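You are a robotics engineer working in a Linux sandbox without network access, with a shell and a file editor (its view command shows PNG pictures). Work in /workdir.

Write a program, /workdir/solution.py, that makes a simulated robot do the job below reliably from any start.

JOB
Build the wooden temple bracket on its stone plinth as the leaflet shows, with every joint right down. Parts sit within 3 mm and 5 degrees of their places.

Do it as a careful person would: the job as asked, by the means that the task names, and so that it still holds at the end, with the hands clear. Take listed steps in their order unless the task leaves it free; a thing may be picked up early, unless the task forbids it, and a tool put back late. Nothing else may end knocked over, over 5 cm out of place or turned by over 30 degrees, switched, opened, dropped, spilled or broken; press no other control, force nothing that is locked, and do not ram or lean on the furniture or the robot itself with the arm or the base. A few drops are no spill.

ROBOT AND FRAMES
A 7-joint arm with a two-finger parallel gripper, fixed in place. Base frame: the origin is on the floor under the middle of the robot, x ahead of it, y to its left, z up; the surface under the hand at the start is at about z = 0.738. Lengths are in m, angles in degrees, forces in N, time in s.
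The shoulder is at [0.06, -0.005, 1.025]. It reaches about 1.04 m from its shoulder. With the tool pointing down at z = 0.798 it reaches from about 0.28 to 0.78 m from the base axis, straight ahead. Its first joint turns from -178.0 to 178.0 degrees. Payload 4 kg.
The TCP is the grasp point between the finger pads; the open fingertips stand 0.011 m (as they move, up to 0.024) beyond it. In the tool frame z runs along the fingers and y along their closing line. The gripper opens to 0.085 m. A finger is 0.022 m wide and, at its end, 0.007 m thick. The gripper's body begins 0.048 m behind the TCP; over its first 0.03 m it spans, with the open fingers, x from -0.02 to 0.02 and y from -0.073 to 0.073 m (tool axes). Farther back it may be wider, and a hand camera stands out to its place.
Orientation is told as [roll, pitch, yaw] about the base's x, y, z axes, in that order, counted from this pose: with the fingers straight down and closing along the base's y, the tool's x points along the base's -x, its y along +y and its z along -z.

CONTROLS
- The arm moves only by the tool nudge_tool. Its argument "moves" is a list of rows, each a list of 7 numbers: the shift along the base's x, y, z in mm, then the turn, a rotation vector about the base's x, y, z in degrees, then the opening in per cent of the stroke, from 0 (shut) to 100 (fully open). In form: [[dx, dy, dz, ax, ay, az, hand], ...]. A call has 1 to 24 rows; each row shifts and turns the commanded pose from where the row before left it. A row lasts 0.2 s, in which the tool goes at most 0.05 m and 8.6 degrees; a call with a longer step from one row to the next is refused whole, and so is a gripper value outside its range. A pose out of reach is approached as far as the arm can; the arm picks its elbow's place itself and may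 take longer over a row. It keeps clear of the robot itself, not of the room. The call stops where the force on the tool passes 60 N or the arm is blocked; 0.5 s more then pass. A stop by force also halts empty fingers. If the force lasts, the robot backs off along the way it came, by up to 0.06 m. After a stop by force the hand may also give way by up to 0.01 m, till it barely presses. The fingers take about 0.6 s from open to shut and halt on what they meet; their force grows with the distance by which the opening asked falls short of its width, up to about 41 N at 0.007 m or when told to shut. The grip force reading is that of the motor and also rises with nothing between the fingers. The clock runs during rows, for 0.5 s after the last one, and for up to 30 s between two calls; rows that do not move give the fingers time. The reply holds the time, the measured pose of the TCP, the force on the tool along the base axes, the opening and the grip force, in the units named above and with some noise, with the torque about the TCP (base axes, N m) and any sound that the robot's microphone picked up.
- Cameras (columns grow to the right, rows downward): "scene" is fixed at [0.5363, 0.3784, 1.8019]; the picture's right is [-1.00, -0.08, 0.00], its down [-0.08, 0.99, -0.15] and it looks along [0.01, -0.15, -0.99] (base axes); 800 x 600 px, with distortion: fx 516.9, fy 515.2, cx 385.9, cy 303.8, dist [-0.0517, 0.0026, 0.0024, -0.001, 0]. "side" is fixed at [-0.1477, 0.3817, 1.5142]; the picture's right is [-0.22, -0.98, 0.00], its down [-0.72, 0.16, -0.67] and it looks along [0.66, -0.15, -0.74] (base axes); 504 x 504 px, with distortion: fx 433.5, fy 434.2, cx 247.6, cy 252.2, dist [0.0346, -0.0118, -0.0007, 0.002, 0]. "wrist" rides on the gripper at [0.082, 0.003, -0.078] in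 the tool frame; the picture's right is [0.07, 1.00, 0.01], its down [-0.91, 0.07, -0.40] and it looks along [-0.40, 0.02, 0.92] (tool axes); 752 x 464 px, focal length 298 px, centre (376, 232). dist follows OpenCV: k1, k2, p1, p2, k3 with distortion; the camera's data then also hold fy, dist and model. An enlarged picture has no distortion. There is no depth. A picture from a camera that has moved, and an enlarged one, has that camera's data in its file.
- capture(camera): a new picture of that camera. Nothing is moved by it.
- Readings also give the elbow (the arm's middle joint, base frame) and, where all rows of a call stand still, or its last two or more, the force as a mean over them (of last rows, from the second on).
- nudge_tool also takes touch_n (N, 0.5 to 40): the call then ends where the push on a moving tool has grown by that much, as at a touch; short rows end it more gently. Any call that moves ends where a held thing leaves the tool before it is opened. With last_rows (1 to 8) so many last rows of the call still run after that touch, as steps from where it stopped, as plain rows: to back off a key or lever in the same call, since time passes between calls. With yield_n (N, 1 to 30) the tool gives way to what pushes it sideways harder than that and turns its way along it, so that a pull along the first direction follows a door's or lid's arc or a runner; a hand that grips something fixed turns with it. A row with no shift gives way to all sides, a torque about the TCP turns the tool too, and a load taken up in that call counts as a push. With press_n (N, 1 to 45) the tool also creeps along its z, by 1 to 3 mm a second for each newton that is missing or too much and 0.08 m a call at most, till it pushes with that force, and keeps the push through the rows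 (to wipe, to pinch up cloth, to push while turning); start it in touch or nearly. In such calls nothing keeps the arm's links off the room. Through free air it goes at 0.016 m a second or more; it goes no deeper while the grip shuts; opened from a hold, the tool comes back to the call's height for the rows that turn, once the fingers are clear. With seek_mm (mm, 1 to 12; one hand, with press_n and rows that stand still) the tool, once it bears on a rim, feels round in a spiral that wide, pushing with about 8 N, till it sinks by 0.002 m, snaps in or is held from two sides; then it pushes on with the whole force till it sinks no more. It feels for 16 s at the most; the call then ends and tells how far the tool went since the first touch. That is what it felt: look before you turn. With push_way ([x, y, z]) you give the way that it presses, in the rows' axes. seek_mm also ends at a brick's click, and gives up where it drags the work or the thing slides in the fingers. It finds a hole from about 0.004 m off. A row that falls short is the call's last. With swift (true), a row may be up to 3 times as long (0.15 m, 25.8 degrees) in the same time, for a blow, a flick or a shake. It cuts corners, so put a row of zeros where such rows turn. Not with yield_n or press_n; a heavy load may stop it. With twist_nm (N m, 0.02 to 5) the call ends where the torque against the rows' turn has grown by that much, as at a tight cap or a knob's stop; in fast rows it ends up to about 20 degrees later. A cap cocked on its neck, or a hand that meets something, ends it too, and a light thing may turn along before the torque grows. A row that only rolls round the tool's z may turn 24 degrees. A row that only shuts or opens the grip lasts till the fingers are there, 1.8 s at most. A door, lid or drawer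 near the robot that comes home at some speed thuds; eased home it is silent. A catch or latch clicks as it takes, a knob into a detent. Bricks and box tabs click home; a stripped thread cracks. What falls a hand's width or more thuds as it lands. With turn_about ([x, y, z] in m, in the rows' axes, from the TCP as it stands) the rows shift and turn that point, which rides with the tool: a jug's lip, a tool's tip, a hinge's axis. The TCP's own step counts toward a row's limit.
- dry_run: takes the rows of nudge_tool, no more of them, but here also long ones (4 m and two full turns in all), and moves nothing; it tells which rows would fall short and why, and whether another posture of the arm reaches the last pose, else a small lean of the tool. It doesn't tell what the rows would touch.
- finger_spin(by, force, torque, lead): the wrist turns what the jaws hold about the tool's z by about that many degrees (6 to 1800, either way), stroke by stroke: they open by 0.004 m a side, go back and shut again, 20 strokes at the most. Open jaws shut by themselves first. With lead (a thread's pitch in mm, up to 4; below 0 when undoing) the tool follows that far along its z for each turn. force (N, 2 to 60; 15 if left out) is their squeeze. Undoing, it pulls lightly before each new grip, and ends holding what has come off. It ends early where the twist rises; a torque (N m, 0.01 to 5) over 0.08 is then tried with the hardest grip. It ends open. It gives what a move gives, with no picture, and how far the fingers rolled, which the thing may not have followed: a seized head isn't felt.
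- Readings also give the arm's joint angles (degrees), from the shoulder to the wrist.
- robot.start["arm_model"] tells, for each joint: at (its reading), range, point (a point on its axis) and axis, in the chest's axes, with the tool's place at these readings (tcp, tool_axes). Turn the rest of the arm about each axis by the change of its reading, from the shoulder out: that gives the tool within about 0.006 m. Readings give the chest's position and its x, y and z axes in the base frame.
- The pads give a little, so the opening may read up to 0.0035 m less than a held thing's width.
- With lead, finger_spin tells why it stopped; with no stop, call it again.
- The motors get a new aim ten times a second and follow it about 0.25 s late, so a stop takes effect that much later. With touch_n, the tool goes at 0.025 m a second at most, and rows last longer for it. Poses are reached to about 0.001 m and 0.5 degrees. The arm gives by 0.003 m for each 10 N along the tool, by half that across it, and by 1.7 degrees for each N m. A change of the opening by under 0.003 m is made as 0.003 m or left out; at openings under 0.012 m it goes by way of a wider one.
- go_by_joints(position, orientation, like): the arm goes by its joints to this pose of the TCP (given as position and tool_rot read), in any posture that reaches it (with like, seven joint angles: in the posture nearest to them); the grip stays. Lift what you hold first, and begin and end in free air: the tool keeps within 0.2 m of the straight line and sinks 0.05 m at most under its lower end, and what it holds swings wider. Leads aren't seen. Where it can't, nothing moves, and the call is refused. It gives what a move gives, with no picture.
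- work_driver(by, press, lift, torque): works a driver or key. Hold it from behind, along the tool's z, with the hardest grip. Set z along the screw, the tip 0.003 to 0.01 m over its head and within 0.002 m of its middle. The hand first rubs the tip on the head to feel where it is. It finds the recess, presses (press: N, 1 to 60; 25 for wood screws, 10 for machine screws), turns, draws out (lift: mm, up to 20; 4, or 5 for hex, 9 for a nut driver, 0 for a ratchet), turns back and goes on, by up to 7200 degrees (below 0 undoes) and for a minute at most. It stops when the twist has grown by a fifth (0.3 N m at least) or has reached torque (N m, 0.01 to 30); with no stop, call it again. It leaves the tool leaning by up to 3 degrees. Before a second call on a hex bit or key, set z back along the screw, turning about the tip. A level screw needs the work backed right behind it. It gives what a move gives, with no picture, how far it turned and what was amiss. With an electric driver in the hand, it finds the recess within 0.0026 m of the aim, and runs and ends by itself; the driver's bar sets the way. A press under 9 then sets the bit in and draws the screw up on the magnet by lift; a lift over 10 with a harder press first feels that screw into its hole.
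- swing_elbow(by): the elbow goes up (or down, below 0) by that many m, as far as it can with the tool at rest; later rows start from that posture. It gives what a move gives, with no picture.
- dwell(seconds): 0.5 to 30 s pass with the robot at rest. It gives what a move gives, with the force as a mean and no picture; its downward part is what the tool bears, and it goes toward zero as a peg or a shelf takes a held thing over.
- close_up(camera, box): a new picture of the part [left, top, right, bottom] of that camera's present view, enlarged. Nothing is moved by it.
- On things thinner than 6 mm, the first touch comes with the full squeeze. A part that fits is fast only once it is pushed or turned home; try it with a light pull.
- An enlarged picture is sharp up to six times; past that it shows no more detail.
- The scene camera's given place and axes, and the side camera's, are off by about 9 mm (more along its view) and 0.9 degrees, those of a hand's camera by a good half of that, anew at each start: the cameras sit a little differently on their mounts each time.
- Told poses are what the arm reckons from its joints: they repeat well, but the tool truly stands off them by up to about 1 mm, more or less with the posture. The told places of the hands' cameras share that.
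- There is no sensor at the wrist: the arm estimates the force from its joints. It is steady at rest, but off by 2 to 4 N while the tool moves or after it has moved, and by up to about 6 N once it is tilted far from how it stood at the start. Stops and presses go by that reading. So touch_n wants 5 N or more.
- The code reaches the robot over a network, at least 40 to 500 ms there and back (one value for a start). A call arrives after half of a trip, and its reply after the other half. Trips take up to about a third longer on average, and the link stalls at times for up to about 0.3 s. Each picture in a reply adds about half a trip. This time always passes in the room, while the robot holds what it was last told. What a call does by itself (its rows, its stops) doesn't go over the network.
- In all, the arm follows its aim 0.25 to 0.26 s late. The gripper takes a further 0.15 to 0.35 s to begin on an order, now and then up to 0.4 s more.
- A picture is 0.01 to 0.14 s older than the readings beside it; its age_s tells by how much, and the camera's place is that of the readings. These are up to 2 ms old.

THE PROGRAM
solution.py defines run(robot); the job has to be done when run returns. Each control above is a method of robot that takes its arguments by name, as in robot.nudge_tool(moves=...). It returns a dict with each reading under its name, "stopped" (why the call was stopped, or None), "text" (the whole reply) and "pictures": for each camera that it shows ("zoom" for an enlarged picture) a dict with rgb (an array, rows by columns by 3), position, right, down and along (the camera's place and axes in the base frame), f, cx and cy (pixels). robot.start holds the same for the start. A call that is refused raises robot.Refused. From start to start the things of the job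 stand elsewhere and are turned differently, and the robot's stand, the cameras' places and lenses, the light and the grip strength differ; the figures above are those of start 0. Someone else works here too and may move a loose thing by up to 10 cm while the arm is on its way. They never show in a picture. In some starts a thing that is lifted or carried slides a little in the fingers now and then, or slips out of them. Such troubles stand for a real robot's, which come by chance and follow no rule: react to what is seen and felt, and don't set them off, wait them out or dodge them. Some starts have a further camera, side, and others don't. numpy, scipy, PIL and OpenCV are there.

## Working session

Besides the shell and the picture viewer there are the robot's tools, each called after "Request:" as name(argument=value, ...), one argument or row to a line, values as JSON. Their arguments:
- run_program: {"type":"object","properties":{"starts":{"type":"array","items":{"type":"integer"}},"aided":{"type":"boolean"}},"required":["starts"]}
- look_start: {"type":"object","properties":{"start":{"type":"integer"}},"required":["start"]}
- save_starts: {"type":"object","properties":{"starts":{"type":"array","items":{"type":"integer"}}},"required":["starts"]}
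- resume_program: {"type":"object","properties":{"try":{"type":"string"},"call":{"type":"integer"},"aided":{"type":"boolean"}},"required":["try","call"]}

Start 0 reads:
time_s: 0.0
position: [0.5052, 0.1972, 1.0098]
tool_rot: [0.0, 0.0, 0.0]
ft_force: [0.0, 0.0, 0.0]
wrist_torque: [0.0, 0.0, 0.0]
opening: 0.0853
grip_force: 0.0
joint angles: [2.3, 30.3, -35.9, 78.6, 17.7, 76.7, 141.5]
elbow: [0.2692, 0.0018, 1.3901]
chest position: [-0.0, 0.0001, 1.0249]
chest axes: [[1.0, 0.0, 0.0], [0.0, 1.0, 0.0], [0.0, 0.0, 1.0]]
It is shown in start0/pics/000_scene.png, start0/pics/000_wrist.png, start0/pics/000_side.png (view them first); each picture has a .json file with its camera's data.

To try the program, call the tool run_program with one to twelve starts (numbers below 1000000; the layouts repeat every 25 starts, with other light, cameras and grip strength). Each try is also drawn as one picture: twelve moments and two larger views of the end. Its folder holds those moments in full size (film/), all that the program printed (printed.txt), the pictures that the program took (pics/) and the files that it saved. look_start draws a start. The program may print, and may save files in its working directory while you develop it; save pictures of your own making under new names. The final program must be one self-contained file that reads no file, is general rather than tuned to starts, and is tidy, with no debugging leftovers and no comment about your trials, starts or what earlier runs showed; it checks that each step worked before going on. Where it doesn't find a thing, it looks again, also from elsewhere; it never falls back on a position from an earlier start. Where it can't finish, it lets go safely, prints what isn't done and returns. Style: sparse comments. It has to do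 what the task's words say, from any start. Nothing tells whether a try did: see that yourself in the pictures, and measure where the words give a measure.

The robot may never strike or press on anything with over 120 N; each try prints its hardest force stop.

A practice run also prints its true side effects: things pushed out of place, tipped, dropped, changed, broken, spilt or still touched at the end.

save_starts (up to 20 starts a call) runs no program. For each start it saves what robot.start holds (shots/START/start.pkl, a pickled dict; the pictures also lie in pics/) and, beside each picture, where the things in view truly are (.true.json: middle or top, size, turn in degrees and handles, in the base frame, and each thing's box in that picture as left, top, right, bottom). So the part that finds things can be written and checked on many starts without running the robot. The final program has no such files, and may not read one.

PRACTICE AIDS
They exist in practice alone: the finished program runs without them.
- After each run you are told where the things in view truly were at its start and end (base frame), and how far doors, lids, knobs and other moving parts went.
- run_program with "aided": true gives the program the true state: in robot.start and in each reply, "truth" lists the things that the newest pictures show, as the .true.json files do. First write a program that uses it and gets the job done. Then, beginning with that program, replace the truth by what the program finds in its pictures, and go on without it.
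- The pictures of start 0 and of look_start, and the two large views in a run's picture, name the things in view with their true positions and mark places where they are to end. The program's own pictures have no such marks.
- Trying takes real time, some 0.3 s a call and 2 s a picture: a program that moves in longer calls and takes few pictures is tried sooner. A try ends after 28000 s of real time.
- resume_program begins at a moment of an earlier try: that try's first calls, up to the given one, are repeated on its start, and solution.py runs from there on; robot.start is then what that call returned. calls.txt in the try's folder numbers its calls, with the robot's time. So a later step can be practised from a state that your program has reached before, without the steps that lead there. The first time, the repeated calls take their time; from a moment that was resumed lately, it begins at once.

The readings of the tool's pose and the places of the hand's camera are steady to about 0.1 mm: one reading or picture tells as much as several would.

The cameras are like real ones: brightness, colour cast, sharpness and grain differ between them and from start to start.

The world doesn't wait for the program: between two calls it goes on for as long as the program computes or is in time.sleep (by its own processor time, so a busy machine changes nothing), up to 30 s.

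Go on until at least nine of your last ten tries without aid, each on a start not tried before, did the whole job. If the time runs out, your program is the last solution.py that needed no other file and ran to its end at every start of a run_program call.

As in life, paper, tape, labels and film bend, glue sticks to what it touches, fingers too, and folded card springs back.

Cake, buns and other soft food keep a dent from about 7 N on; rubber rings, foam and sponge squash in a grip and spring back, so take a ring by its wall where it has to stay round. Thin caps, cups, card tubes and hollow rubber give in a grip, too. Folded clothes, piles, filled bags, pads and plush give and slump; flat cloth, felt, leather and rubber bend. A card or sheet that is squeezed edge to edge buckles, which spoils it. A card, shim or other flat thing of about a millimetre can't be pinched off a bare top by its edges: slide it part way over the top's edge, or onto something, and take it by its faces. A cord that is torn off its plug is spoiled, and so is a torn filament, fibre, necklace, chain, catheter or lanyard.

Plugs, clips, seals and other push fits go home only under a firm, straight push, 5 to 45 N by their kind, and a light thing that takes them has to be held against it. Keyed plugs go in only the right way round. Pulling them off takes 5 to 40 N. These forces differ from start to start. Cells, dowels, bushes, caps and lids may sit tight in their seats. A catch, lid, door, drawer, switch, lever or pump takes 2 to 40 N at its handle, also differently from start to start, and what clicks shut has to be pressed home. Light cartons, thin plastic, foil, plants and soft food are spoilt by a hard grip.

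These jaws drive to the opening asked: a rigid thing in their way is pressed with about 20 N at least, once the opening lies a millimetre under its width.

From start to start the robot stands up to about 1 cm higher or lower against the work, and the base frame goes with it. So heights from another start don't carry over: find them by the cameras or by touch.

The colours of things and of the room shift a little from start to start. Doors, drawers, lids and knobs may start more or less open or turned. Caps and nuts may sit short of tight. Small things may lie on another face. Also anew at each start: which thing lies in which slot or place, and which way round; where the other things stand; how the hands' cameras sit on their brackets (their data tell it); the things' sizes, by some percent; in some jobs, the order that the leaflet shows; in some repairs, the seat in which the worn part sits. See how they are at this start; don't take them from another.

```bash
cd /workdir; ls -laR . | head -50; for f in start0/pics/*.json; do echo $f; cat $f; echo; done; nproc; free -g; python3 -V; pip list 2>/dev/null
```

```text
.:
total 16
drwxr-xr-x  4 agent agent 4096 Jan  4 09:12 .
drwxr-xr-x 22 root  root  4096 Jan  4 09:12 ..
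drwxr-xr-x  2 agent agent 4096 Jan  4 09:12 pics
drwxr-xr-x  3 agent agent 4096 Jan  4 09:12 start0

./pics:
total 8
drwxr-xr-x 2 agent agent 4096 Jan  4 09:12 .
drwxr-xr-x 4 agent agent 4096 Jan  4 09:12 ..

./start0:
total 12
drwxr-xr-x 3 agent agent 4096 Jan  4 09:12 .
drwxr-xr-x 4 agent agent 4096 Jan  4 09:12 ..
drwxr-xr-x 2 agent agent 4096 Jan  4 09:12 pics

./start0/pics:
total 1580
drwxr-xr-x 2 agent agent   4096 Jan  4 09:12 .
drwxr-xr-x 3 agent agent   4096 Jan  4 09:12 ..
-rw-r--r-- 1 agent agent    276 Jan  1  1970 000_scene.json
-rw-r--r-- 1 agent agent 695940 Jan  1  1970 000_scene.png
-rw-r--r-- 1 agent agent    277 Jan  1  1970 000_side.json
-rw-r--r-- 1 agent agent 398984 Jan  1  1970 000_side.png
-rw-r--r-- 1 agent agent    199 Jan  1  1970 000_wrist.json
-rw-r--r-- 1 agent agent 497078 Jan  1  1970 000_wrist.png
start0/pics/000_scene.json
{"position": [0.5363, 0.3784, 1.8019], "right": [-0.997, -0.0768, 0.0], "down": [-0.0759, 0.9853, -0.1533], "along": [0.0118, -0.1528, -0.9882], "f": 516.9, "cx": 385.9, "cy": 303.8, "fy": 515.2, "dist": [-0.0517, 0.0026, 0.0024, -0.001, 0], "model": "radial", "age_s": 0.036}
start0/pics/000_side.json
{"position": [-0.1477, 0.3817, 1.5142], "right": [-0.2179, -0.976, 0.0], "down": [-0.7217, 0.1611, -0.6732], "along": [0.6571, -0.1467, -0.7394], "f": 433.5, "cx": 247.6, "cy": 252.2, "fy": 434.2, "dist": [0.0346, -0.0118, -0.0007, 0.002, 0], "model": "radial", "age_s": 0.028}
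start0/pics/000_wrist.json
{"position": [0.4229, 0.2008, 1.0881], "right": [-0.0725, 0.9973, -0.0118], "down": [0.9144, 0.0712, 0.3985], "along": [0.3983, 0.0181, -0.9171], "f": 298.4, "cx": 376.0, "cy": 232.0, "age_s": 0.028}
2
               total        used        free      shared  buff/cache   available
Mem:               3           0           3           0           0           3
Swap:              0           0           0
Python 3.13.15
```

View /workdir/start0/pics/000_scene.png

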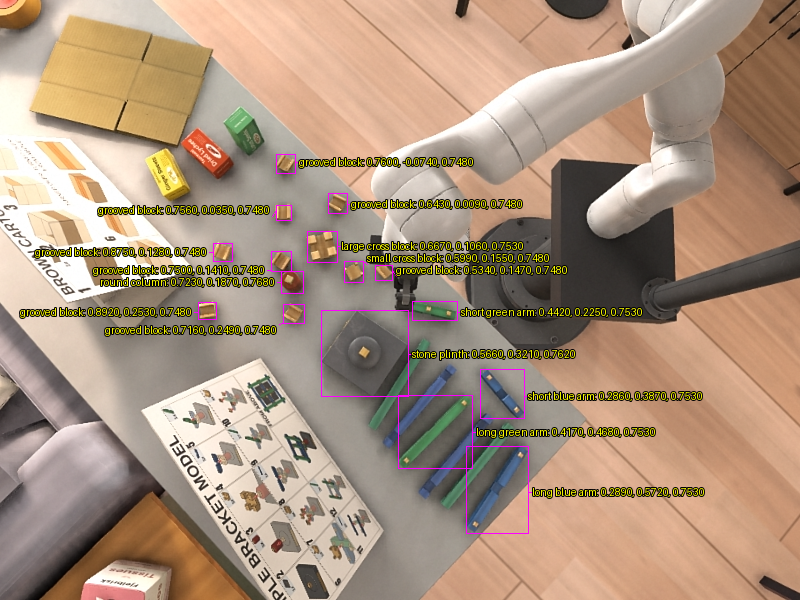

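View /workdir/start0/pics/000_wrist.png

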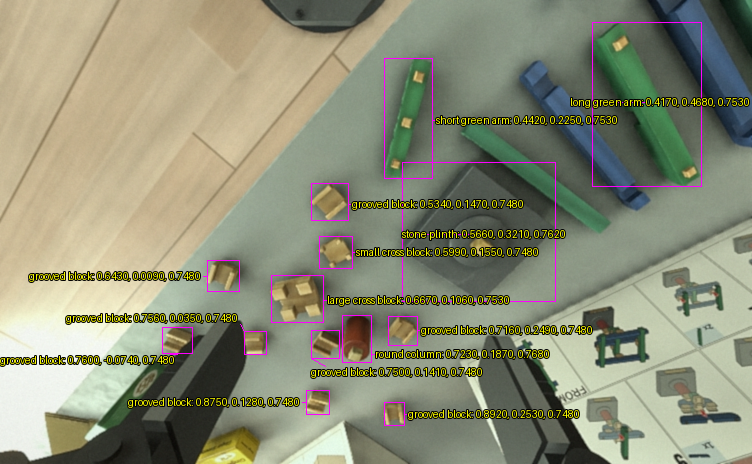

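View /workdir/start0/pics/000_side.png

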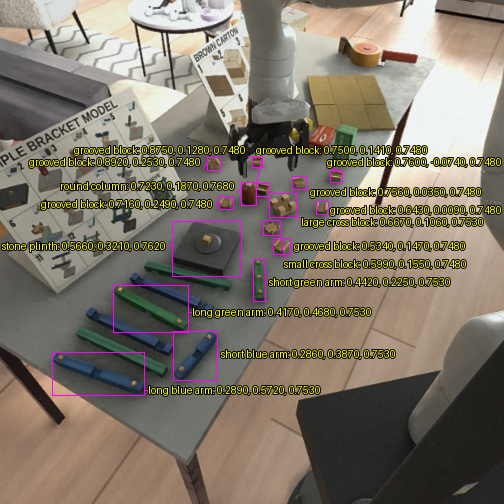

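Request:
save_starts(
  starts=[0,1,2,3,4,5,6,7,8,9,10,11],
)

```text
shots/0: start.pkl, pics/000_scene.true.json, pics/000_wrist.true.json, pics/000_side.true.json
shots/1: start.pkl, pics/000_scene.true.json, pics/000_wrist.true.json, pics/000_side.true.json
shots/2: start.pkl, pics/000_scene.true.json, pics/000_wrist.true.json, pics/000_side.true.json
shots/3: start.pkl, pics/000_scene.true.json, pics/000_wrist.true.json, pics/000_side.true.json
shots/4: start.pkl, pics/000_scene.true.json, pics/000_wrist.true.json, pics/000_side.true.json
shots/5: start.pkl, pics/000_scene.true.json, pics/000_wrist.true.json, pics/000_side.true.json
shots/6: start.pkl, pics/000_scene.true.json, pics/000_wrist.true.json, pics/000_side.true.json
shots/7: start.pkl, pics/000_scene.true.json, pics/000_wrist.true.json, pics/000_side.true.json
shots/8: start.pkl, pics/000_scene.true.json, pics/000_wrist.true.json, pics/000_side.true.json
shots/9: start.pkl, pics/000_scene.true.json, pics/000_wrist.true.json, pics/000_side.true.json
shots/10: start.pkl, pics/000_scene.true.json, pics/000_wrist.true.json, pics/000_side.true.json
shots/11: start.pkl, pics/000_scene.true.json, pics/000_wrist.true.json, pics/000_side.true.json
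```

```bash
cd /workdir; ls -R shots | head -40; cat shots/0/pics/*scene*.true.json; python3 -c "
import cv2, scipy, numpy; print(cv2.__version__, scipy.__version__, numpy.__version__)"; which gcc g++ cc; python3 -c "import torch" ; python3 -c "import matplotlib"; python3 -c "import numba"; ls /usr/local/lib/python3.13/site-packages
```

```text
shots:
0
1
10
11
2
3
4
5
6
7
8
9

shots/0:
pics
start.pkl

shots/0/pics:
000_scene.json
000_scene.png
000_scene.true.json
000_side.json
000_side.png
000_side.true.json
000_wrist.json
000_wrist.png
000_wrist.true.json

shots/1:
pics
start.pkl

shots/1/pics:
000_scene.json
000_scene.png
000_scene.true.json
000_side.json
000_side.png
000_side.true.json
{"time_s": 0.0, "things": [{"name": "stone plinth", "centre": [0.566, 0.321, 0.762], "size": [0.126, 0.127, 0.047], "yaw": 59.0, "tilt": 0, "foot_top_z": [0.738, 0.785], "box": [321, 310, 408, 396]}, {"name": "round column", "centre": [0.723, 0.187, 0.768], "size": [0.037, 0.037, 0.06], "yaw": 159.0, "tilt": 0, "foot_top_z": [0.738, 0.799], "box": [281, 271, 303, 293]}, {"name": "large cross block", "centre": [0.667, 0.106, 0.753], "size": [0.05, 0.05, 0.029], "yaw": 108.0, "tilt": 0, "foot_top_z": [0.738, 0.767], "box": [307, 231, 337, 262]}, {"name": "short blue arm", "centre": [0.286, 0.387, 0.753], "size": [0.112, 0.017, 0.029], "yaw": 133.0, "tilt": 0, "foot_top_z": [0.738, 0.767], "box": [480, 369, 524, 418]}, {"name": "short green arm", "centre": [0.442, 0.225, 0.753], "size": [0.112, 0.017, 0.029], "yaw": 170.0, "tilt": 0, "foot_top_z": [0.738, 0.767], "box": [412, 301, 457, 320]}, {"name": "grooved block", "centre": [0.76, -0.074, 0.748], "size": [0.029, 0.029, 0.019], "yaw": -116.0, "tilt": 0, "foot_top_z": [0.738, 0.758], "box": [276, 154, 295, 173]}, {"name": "grooved block",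 "centre": [0.892, 0.253, 0.748], "size": [0.029, 0.029, 0.019], "yaw": -167.0, "tilt": 0, "foot_top_z": [0.738, 0.758], "box": [198, 302, 216, 319]}, {"name": "grooved block", "centre": [0.534, 0.147, 0.748], "size": [0.029, 0.029, 0.019], "yaw": 135.0, "tilt": 0, "foot_top_z": [0.738, 0.758], "box": [375, 265, 392, 280]}, {"name": "grooved block", "centre": [0.643, 0.009, 0.748], "size": [0.029, 0.029, 0.019], "yaw": -23.0, "tilt": 0, "foot_top_z": [0.738, 0.758], "box": [328, 193, 347, 213]}, {"name": "small cross block", "centre": [0.599, 0.155, 0.748], "size": [0.029, 0.029, 0.019], "yaw": -57.0, "tilt": 0, "foot_top_z": [0.738, 0.758], "box": [344, 261, 363, 282]}, {"name": "long blue arm", "centre": [0.289, 0.572, 0.753], "size": [0.188, 0.017, 0.029], "yaw": -122.0, "tilt": 0, "foot_top_z": [0.738, 0.767], "box": [466, 446, 528, 533]}, {"name": "long green arm", "centre": [0.417, 0.468, 0.753], "size": [0.188, 0.017, 0.029], "yaw": 47.0, "tilt": 0, "foot_top_z": [0.738, 0.767], "box": [398, 395, 472, 468]}, {"name": "grooved block", "centre": [0.75, 0.141, 0.748], "size": [0.029, 0.029, 0.019], "yaw": 61.0, "tilt": 0, "foot_top_z": [0.738, 0.758], "box": [271, 251, 291, 271]}, {"name": "grooved block", "centre": [0.756, 0.035, 0.748], "size": [0.029, 0.029, 0.019], "yaw": -84.0, "tilt": 0, "foot_top_z": [0.738, 0.758], "box": [276, 205, 291, 220]}, {"name": "grooved block", "centre": [0.875, 0.128, 0.748], "size": [0.029, 0.029, 0.019], "yaw": -107.0, "tilt": 0, "foot_top_z": [0.738, 0.758], "box": [213, 243, 232, 261]}, {"name": "grooved block", "centre": [0.716, 0.249, 0.748], "size": [0.029, 0.029, 0.019], "yaw": 153.0, "tilt": 0, "foot_top_z": [0.738, 0.758], "box": [283, 304, 304, 323]}]}4.12.0 1.16.1 2.3.5which: no gcc in (/usr/local/sbin:/usr/local/bin:/usr/sbin:/usr/bin:/sbin:/bin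)
which: no g++ in (/usr/local/sbin:/usr/local/bin:/usr/sbin:/usr/bin:/sbin:/bin)
which: no cc in (/usr/local/sbin:/usr/local/bin:/usr/sbin:/usr/bin:/sbin:/bin)
Traceback (most recent call last):
  File "<string>", line 1, in <module>
    import torch
ModuleNotFoundError: No module named 'torch'
Traceback (most recent call last):
  File "<string>", line 1, in <module>
    import matplotlib
ModuleNotFoundError: No module named 'matplotlib'
Traceback (most recent call last):
  File "<string>", line 1, in <module>
    import numba
ModuleNotFoundError: No module named 'numba'
```

Request:
save_starts(
  starts=[12,13,14,15,16,17,18,19,20,21,22,23,24],
)

```text
shots/12: start.pkl, pics/000_scene.true.json, pics/000_wrist.true.json, pics/000_side.true.json
shots/13: start.pkl, pics/000_scene.true.json, pics/000_wrist.true.json, pics/000_side.true.json
shots/14: start.pkl, pics/000_scene.true.json, pics/000_wrist.true.json, pics/000_side.true.json
shots/15: start.pkl, pics/000_scene.true.json, pics/000_wrist.true.json, pics/000_side.true.json
shots/16: start.pkl, pics/000_scene.true.json, pics/000_wrist.true.json, pics/000_side.true.json
shots/17: start.pkl, pics/000_scene.true.json, pics/000_wrist.true.json, pics/000_side.true.json
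shots/18: start.pkl, pics/000_scene.true.json, pics/000_wrist.true.json, pics/000_side.true.json
shots/19: start.pkl, pics/000_scene.true.json, pics/000_wrist.true.json, pics/000_side.true.json
shots/20: start.pkl, pics/000_scene.true.json, pics/000_wrist.true.json, pics/000_side.true.json
shots/21: start.pkl, pics/000_scene.true.json, pics/000_wrist.true.json, pics/000_side.true.json
shots/22: start.pkl, pics/000_scene.true.json, pics/000_wrist.true.json, pics/000_side.true.json
shots/23: start.pkl, pics/000_scene.true.json, pics/000_wrist.true.json, pics/000_side.true.json
shots/24: start.pkl, pics/000_scene.true.json, pics/000_wrist.true.json, pics/000_side.true.json
```

```bash
cd /workdir; python3 -c "
import pickle, numpy as np
s=pickle.load(open('shots/0/start.pkl','rb'))
for k,v in s.items():
    if k=='pictures':
        for c,p in v.items(): print(c,{a:(b if a!='rgb' else b.shape) for a,b in p.items()})
    else: print(k,v)
import cv2
ims=[cv2.imread(f'shots/{i}/pics/000_scene.png') for i in range(12)]
for j in range(3):
    cv2.imwrite(f'/tmp/m{j}.png',np.vstack([np.hstack(ims[4*j:4*j+2]),np.hstack(ims[4*j+2:4*j+4])]))
"
```

```text
stopped None
text time_s: 0.0
position: [0.5052, 0.1972, 1.0098]
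tool_rot: [0.0, 0.0, 0.0]
ft_force: [0.0, 0.0, 0.0]
wrist_torque: [0.0, 0.0, 0.0]
opening: 0.0853
grip_force: 0.0
joint angles: [2.3, 30.3, -35.9, 78.6, 17.7, 76.7, 141.5]
elbow: [0.2692, 0.0018, 1.3901]
chest position: [-0.0, 0.0001, 1.0249]
chest axes: [[1.0, 0.0, 0.0], [0.0, 1.0, 0.0], [0.0, 0.0, 1.0]]
time_s 0.0
position [0.5052, 0.1972, 1.0098]
tool_rot [0.0, 0.0, 0.0]
ft_force [0.0, 0.0, 0.0]
wrist_torque [0.0, 0.0, 0.0]
opening 0.0853
grip_force 0.0
joint angles [2.3, 30.3, -35.9, 78.6, 17.7, 76.7, 141.5]
elbow [0.2692, 0.0018, 1.3901]
chest position [-0.0, 0.0001, 1.0249]
chest axes [[1.0, 0.0, 0.0], [0.0, 1.0, 0.0], [0.0, 0.0, 1.0]]
scene {'position': array([0.5363, 0.3784, 1.8019]), 'right': array([-0.997 , -0.0768,  0.    ]), 'down': array([-0.0759,  0.9853, -0.1533]), 'along': array([ 0.0118, -0.1528, -0.9882]), 'f': 516.9, 'cx': 385.9, 'cy': 303.8, 'fy': 515.2, 'dist': array([-0.0517,  0.0026,  0.0024, -0.001 ,  0.    ]), 'model': 'radial', 'age_s': 0.036, 'rgb': (600, 800, 3)}
wrist {'position': array([0.4229, 0.2008, 1.0881]), 'right': array([-0.0725,  0.9973, -0.0118]), 'down': array([0.9144, 0.0712, 0.3985]), 'along': array([ 0.3983,  0.0181, -0.9171]), 'f': 298.4, 'cx': 376.0, 'cy': 232.0, 'age_s': 0.028, 'rgb': (464, 752, 3)}
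side {'position': array([-0.1477,  0.3817,  1.5142]), 'right': array([-0.2179, -0.976 ,  0.    ]), 'down': array([-0.7217,  0.1611, -0.6732]), 'along': array([ 0.6571, -0.1467, -0.7394]), 'f': 433.5, 'cx': 247.6, 'cy': 252.2, 'fy': 434.2, 'dist': array([ 0.0346, -0.0118, -0.0007,  0.002 ,  0.    ]), 'model': 'radial', 'age_s': 0.028, 'rgb': (504, 504, 3)}
arm_model {'at': [2.25, 30.31, -35.88, 78.61, 17.71, 76.65, 141.54], 'range': [[-175.0, 175.0], [-126.0, 126.0], [-175.0, 175.0], [2.0, 145.0], [-175.0, 175.0], [-117.0, 117.0], [-175.0, 175.0]], 'point': [[0.06, 0.0, -0.1284], [0.0602, -0.0054, 0.0], [0.1666, -0.0076, 0.1816], [0.2692, 0.0016, 0.3651], [0.4247, 0.1328, 0.319], [0.5053, 0.197, 0.2945], [0.5052, 0.1972, 0.1271]], 'axis': [[0.0, 0.0, 1.0], [-0.0393, 0.9992, 0.0], [-0.5044, -0.0198, -0.8633], [-0.5375, 0.7897, 0.2958], [-0.7621, -0.605, 0.2305], [-0.6218, 0.7832, -0.0001], [-0.0004, -0.0001, 1.0]], 'slides': [False, False, False, False, False, False, False], 'tcp': [0.5053, 0.1972, -0.015], 'tool_axes': [[-1.0, 0.0003, -0.0004], [0.0003, 1.0, 0.0001], [0.0004, 0.0001, -1.0]]}
```

View /tmp/m0.png

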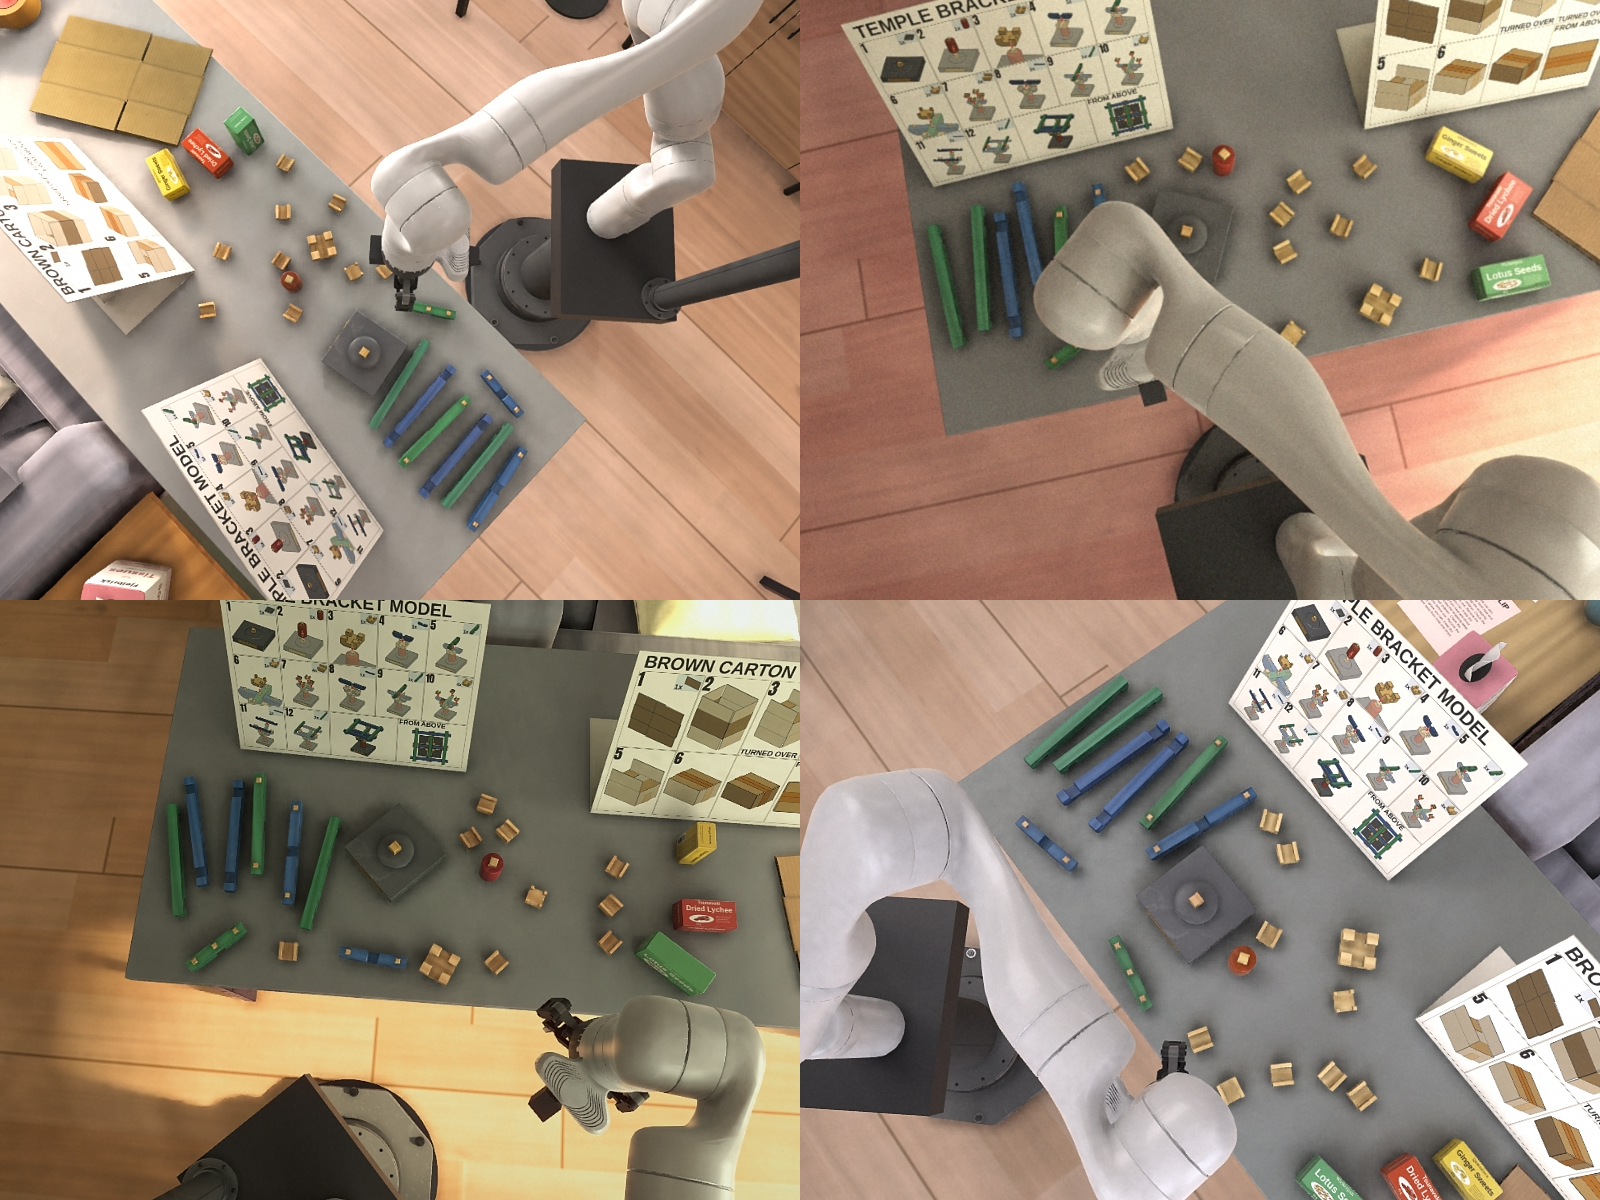

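```bash
cd /workdir; cat > solution.py <<'EOF'
def run(robot):
    import cv2
    boxes=[[215,0,495,180],[220,0,340,70],[310,0,430,70],[380,0,495,70],[225,50,345,125],[310,50,430,125],[370,55,490,130],[230,100,350,170],[330,100,470,175],
      [150,160,350,340],[330,190,530,320],[170,310,330,380],[320,320,520,400]]
    for i,b in enumerate(boxes):
        r=robot.close_up(camera='scene',box=b)
        p=r['pictures']['zoom']
        print({k:(v if k!='rgb' else v.shape) for k,v in p.items()}, r['text'])
EOF
```

```text
(no output)
```

Request:
run_program(
  starts=[2],
  aided=true,
)

```text
start 2: the program ran to its end; ended at 3 s after 13 calls; force stops 0; side effects: none; picture: runs/003_start2/film.png
truly, at the start (base frame, m): stone plinth middle [0.512, 0.416, 0.757], turned -89.0 degrees; round column middle [0.622, 0.288, 0.764], turned -147.0 degrees; large cross block middle [0.447, 0.215, 0.748], turned 112.0 degrees; short blue arm middle [0.368, 0.294, 0.748], turned -49.0 degrees; short green arm middle [0.172, 0.475, 0.748], turned 0.0 degrees; grooved block middle [0.263, 0.393, 0.743], turned 48.0 degrees; grooved block middle [0.798, 0.152, 0.743], turned -163.0 degrees; grooved block middle [0.697, 0.384, 0.743], turned -60.0 degrees; grooved block middle [0.692, 0.322, 0.743], turned 93.0 degrees; small cross block middle [0.652, 0.201, 0.743], turned 117.0 degrees; long blue arm middle [0.372, 0.529, 0.748], turned -131.0 degrees; long green arm middle [0.356, 0.61, 0.748], turned 53.0 degrees; grooved block middle [0.696, 0.063, 0.743], turned -175.0 degrees; grooved block middle [0.742, 0.109, 0.743], turned 93.0 degrees; grooved block middle [0.524, 0.158, 0.743], turned -176.0 degrees; grooved block middle [0.633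, 0.353, 0.743], turned -97.0 degrees
truly, at the end (base frame, m): stone plinth middle [0.512, 0.416, 0.757], turned -89.0 degrees; round column middle [0.622, 0.288, 0.764], turned -147.0 degrees; large cross block middle [0.447, 0.215, 0.748], turned 112.0 degrees; short blue arm middle [0.368, 0.294, 0.748], turned -49.0 degrees; short green arm middle [0.172, 0.475, 0.748], turned 0.0 degrees; grooved block middle [0.263, 0.393, 0.743], turned 48.0 degrees; grooved block middle [0.798, 0.152, 0.743], turned -163.0 degrees; grooved block middle [0.697, 0.384, 0.743], turned -60.0 degrees; grooved block middle [0.692, 0.322, 0.743], turned 93.0 degrees; small cross block middle [0.652, 0.201, 0.743], turned 117.0 degrees; long blue arm middle [0.372, 0.529, 0.748], turned -131.0 degrees; long green arm middle [0.356, 0.61, 0.748], turned 53.0 degrees; grooved block middle [0.696, 0.063, 0.743], turned -175.0 degrees; grooved block middle [0.742, 0.109, 0.743], turned 93.0 degrees; grooved block middle [0.524, 0.158, 0.743], turned -176.0 degrees; grooved block middle [0.633, 0.353, 0.743], turned -97.0 degrees
y': 1691.3, 'age_s': 0.079, 'rgb': (602, 800, 3)} 6.60 times; it has an f, cx and cy of its own
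{'position': array([0.3033, 0.1323, 1.8009]), 'right': array([ 0.775, -0.632,  0.   ]), 'down': array([-0.612 , -0.7504, -0.2496]), 'along': array([ 0.1578,  0.1934, -0.9683]), 'f': 4215.6, 'cx': 604.4, 'cy': 1697.0, 'age_s': 0.089, 'rgb': (602, 800, 3)} 6.63 times; it has an f, cx and cy of its own
{'position': array([0.3033, 0.1323, 1.8009]), 'right': array([ 0.775, -0.632,  0.   ]), 'down': array([-0.612 , -0.7504, -0.2496]), 'along': array([ 0.1578,  0.1934, -0.9683]), 'f': 4215.6, 'cx': 204.1, 'cy': 1663.3, 'age_s': 0.032, 'rgb': (602, 800, 3)} 6.63 times; it has an f, cx and cy of its own
{'position': array([0.3033, 0.1323, 1.8009]), 'right': array([ 0.775, -0.632,  0.   ]), 'down': array([-0.612 , -0.7504, -0.2496]), 'along': array([ 0.1578,  0.1934, -0.9683]), 'f': 4204.1, 'cx': 1135.2, 'cy': 1378.6, 'age_s': 0.042, 'rgb': (602, 800, 3)} 6.61 times; it has an f, cx and cy of its own
{'position': array([0.3033, 0.1323, 1.8009]), 'right': array([ 0.775, -0.632,  0.   ]), 'down': array([-0.612 , -0.7504, -0.2496]), 'along': array([ 0.1578,  0.1934, -0.9683]), 'f': 3618.6, 'cx': 403.7, 'cy': 1213.0, 'age_s': 0.052, 'rgb': (602, 800, 3)} 5.69 times; it has an f, cx and cy of its own
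{'position': array([0.3033, 0.1323, 1.8009]), 'right': array([ 0.775, -0.632,  0.   ]), 'down': array([-0.612 , -0.7504, -0.2496]), 'along': array([ 0.1578,  0.1934, -0.9683]), 'f': 2115.8, 'cx': 904.4, 'cy': 460.2, 'age_s': 0.062, 'rgb': (602, 800, 3)} 3.33 times; it has an f, cx and cy of its own
{'position': array([0.3033, 0.1323, 1.8009]), 'right': array([ 0.775, -0.632,  0.   ]), 'down': array([-0.612 , -0.7504, -0.2496]), 'along': array([ 0.1578,  0.1934, -0.9683]), 'f': 2538.7, 'cx': 282.1, 'cy': 471.3, 'age_s': 0.072, 'rgb': (602, 800, 3)} 3.99 times; it has an f, cx and cy of its own
{'position': array([0.3033, 0.1323, 1.8009]), 'right': array([ 0.775, -0.632,  0.   ]), 'down': array([-0.612 , -0.7504, -0.2496]), 'along': array([ 0.1578,  0.1934, -0.9683]), 'f': 3152.0, 'cx': 1150.4, 'cy': 65.7, 'age_s': 0.072, 'rgb': (602, 800, 3)} 4.96 times; it has an f, cx and cy of its own
{'position': array([0.3033, 0.1323, 1.8009]), 'right': array([ 0.775, -0.632,  0.   ]), 'down': array([-0.612 , -0.7504, -0.2496]), 'along': array([ 0.1578,  0.1934, -0.9683]), 'f': 2537.7, 'cx': 322.3, 'cy': 52.5, 'age_s': 0.082, 'rgb': (602, 800, 3)} 3.99 times; it has an f, cx and cy of its own
```

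View /tmp/m1.png

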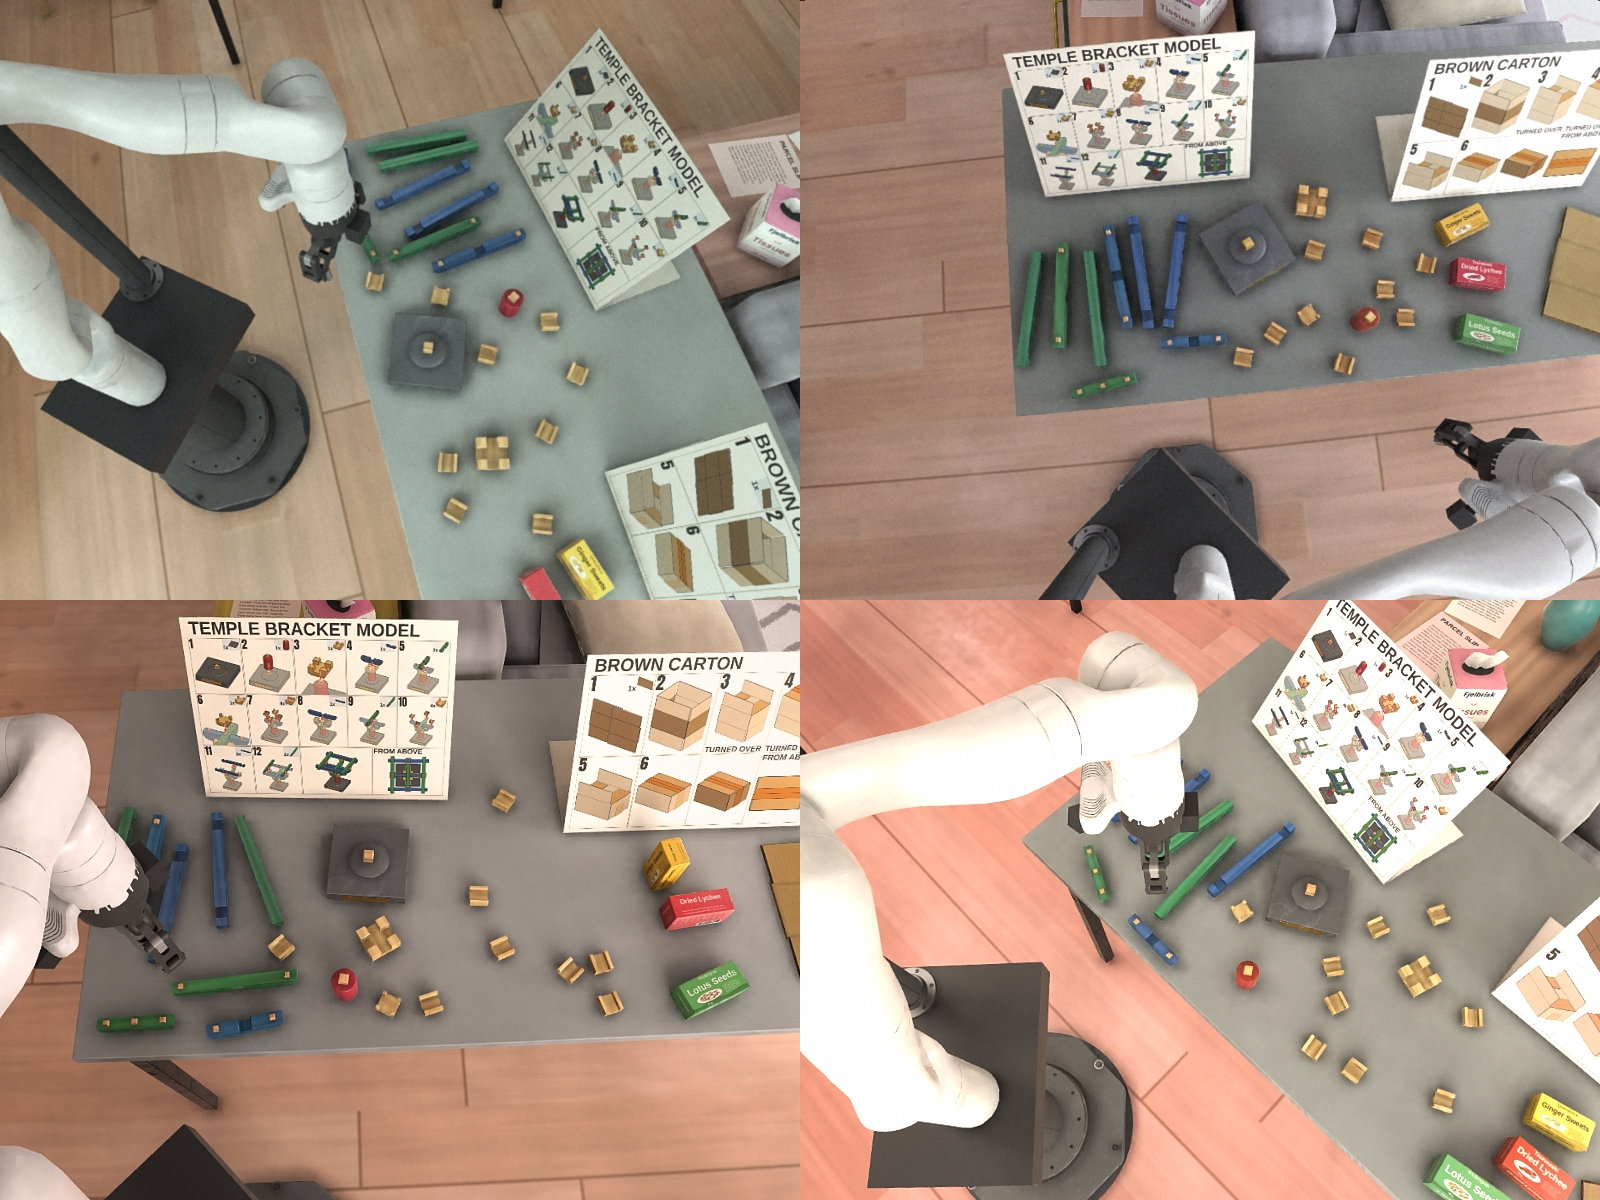

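```bash
cd /workdir; ls runs/003_start2 runs/003_start2/pics; python3 -c "
import cv2,glob,numpy as np
f=sorted(glob.glob('runs/003_start2/pics/*zoom*.png'))
ims=[cv2.imread(x)[:600] for x in f]
print([i.shape for i in ims])
for j,a in enumerate([[1,2,3,4],[5,6,7,8],[9,10,11,12]]):
    cv2.imwrite(f'/tmp/z{j}.png',np.vstack([np.hstack([ims[a[0]],ims[a[1]]]),np.hstack([ims[a[2]],ims[a[3]]])]))
"
```

```text
runs/003_start2:
calls.txt
film
film.png
pics
printed.txt
solution.py

runs/003_start2/pics:
000_scene.json
000_scene.png
000_side.json
000_side.png
000_wrist.json
000_wrist.png
001_zoom.json
001_zoom.png
002_zoom.json
002_zoom.png
003_zoom.json
003_zoom.png
004_zoom.json
004_zoom.png
005_zoom.json
005_zoom.png
006_zoom.json
006_zoom.png
007_zoom.json
007_zoom.png
008_zoom.json
008_zoom.png
009_zoom.json
009_zoom.png
010_zoom.json
010_zoom.png
011_zoom.json
011_zoom.png
012_zoom.json
012_zoom.png
013_zoom.json
013_zoom.png
[(600, 800, 3), (600, 800, 3), (600, 800, 3), (600, 800, 3), (600, 800, 3), (600, 800, 3), (600, 800, 3), (600, 800, 3), (600, 800, 3), (600, 800, 3), (600, 800, 3), (600, 800, 3), (600, 800, 3)]
```

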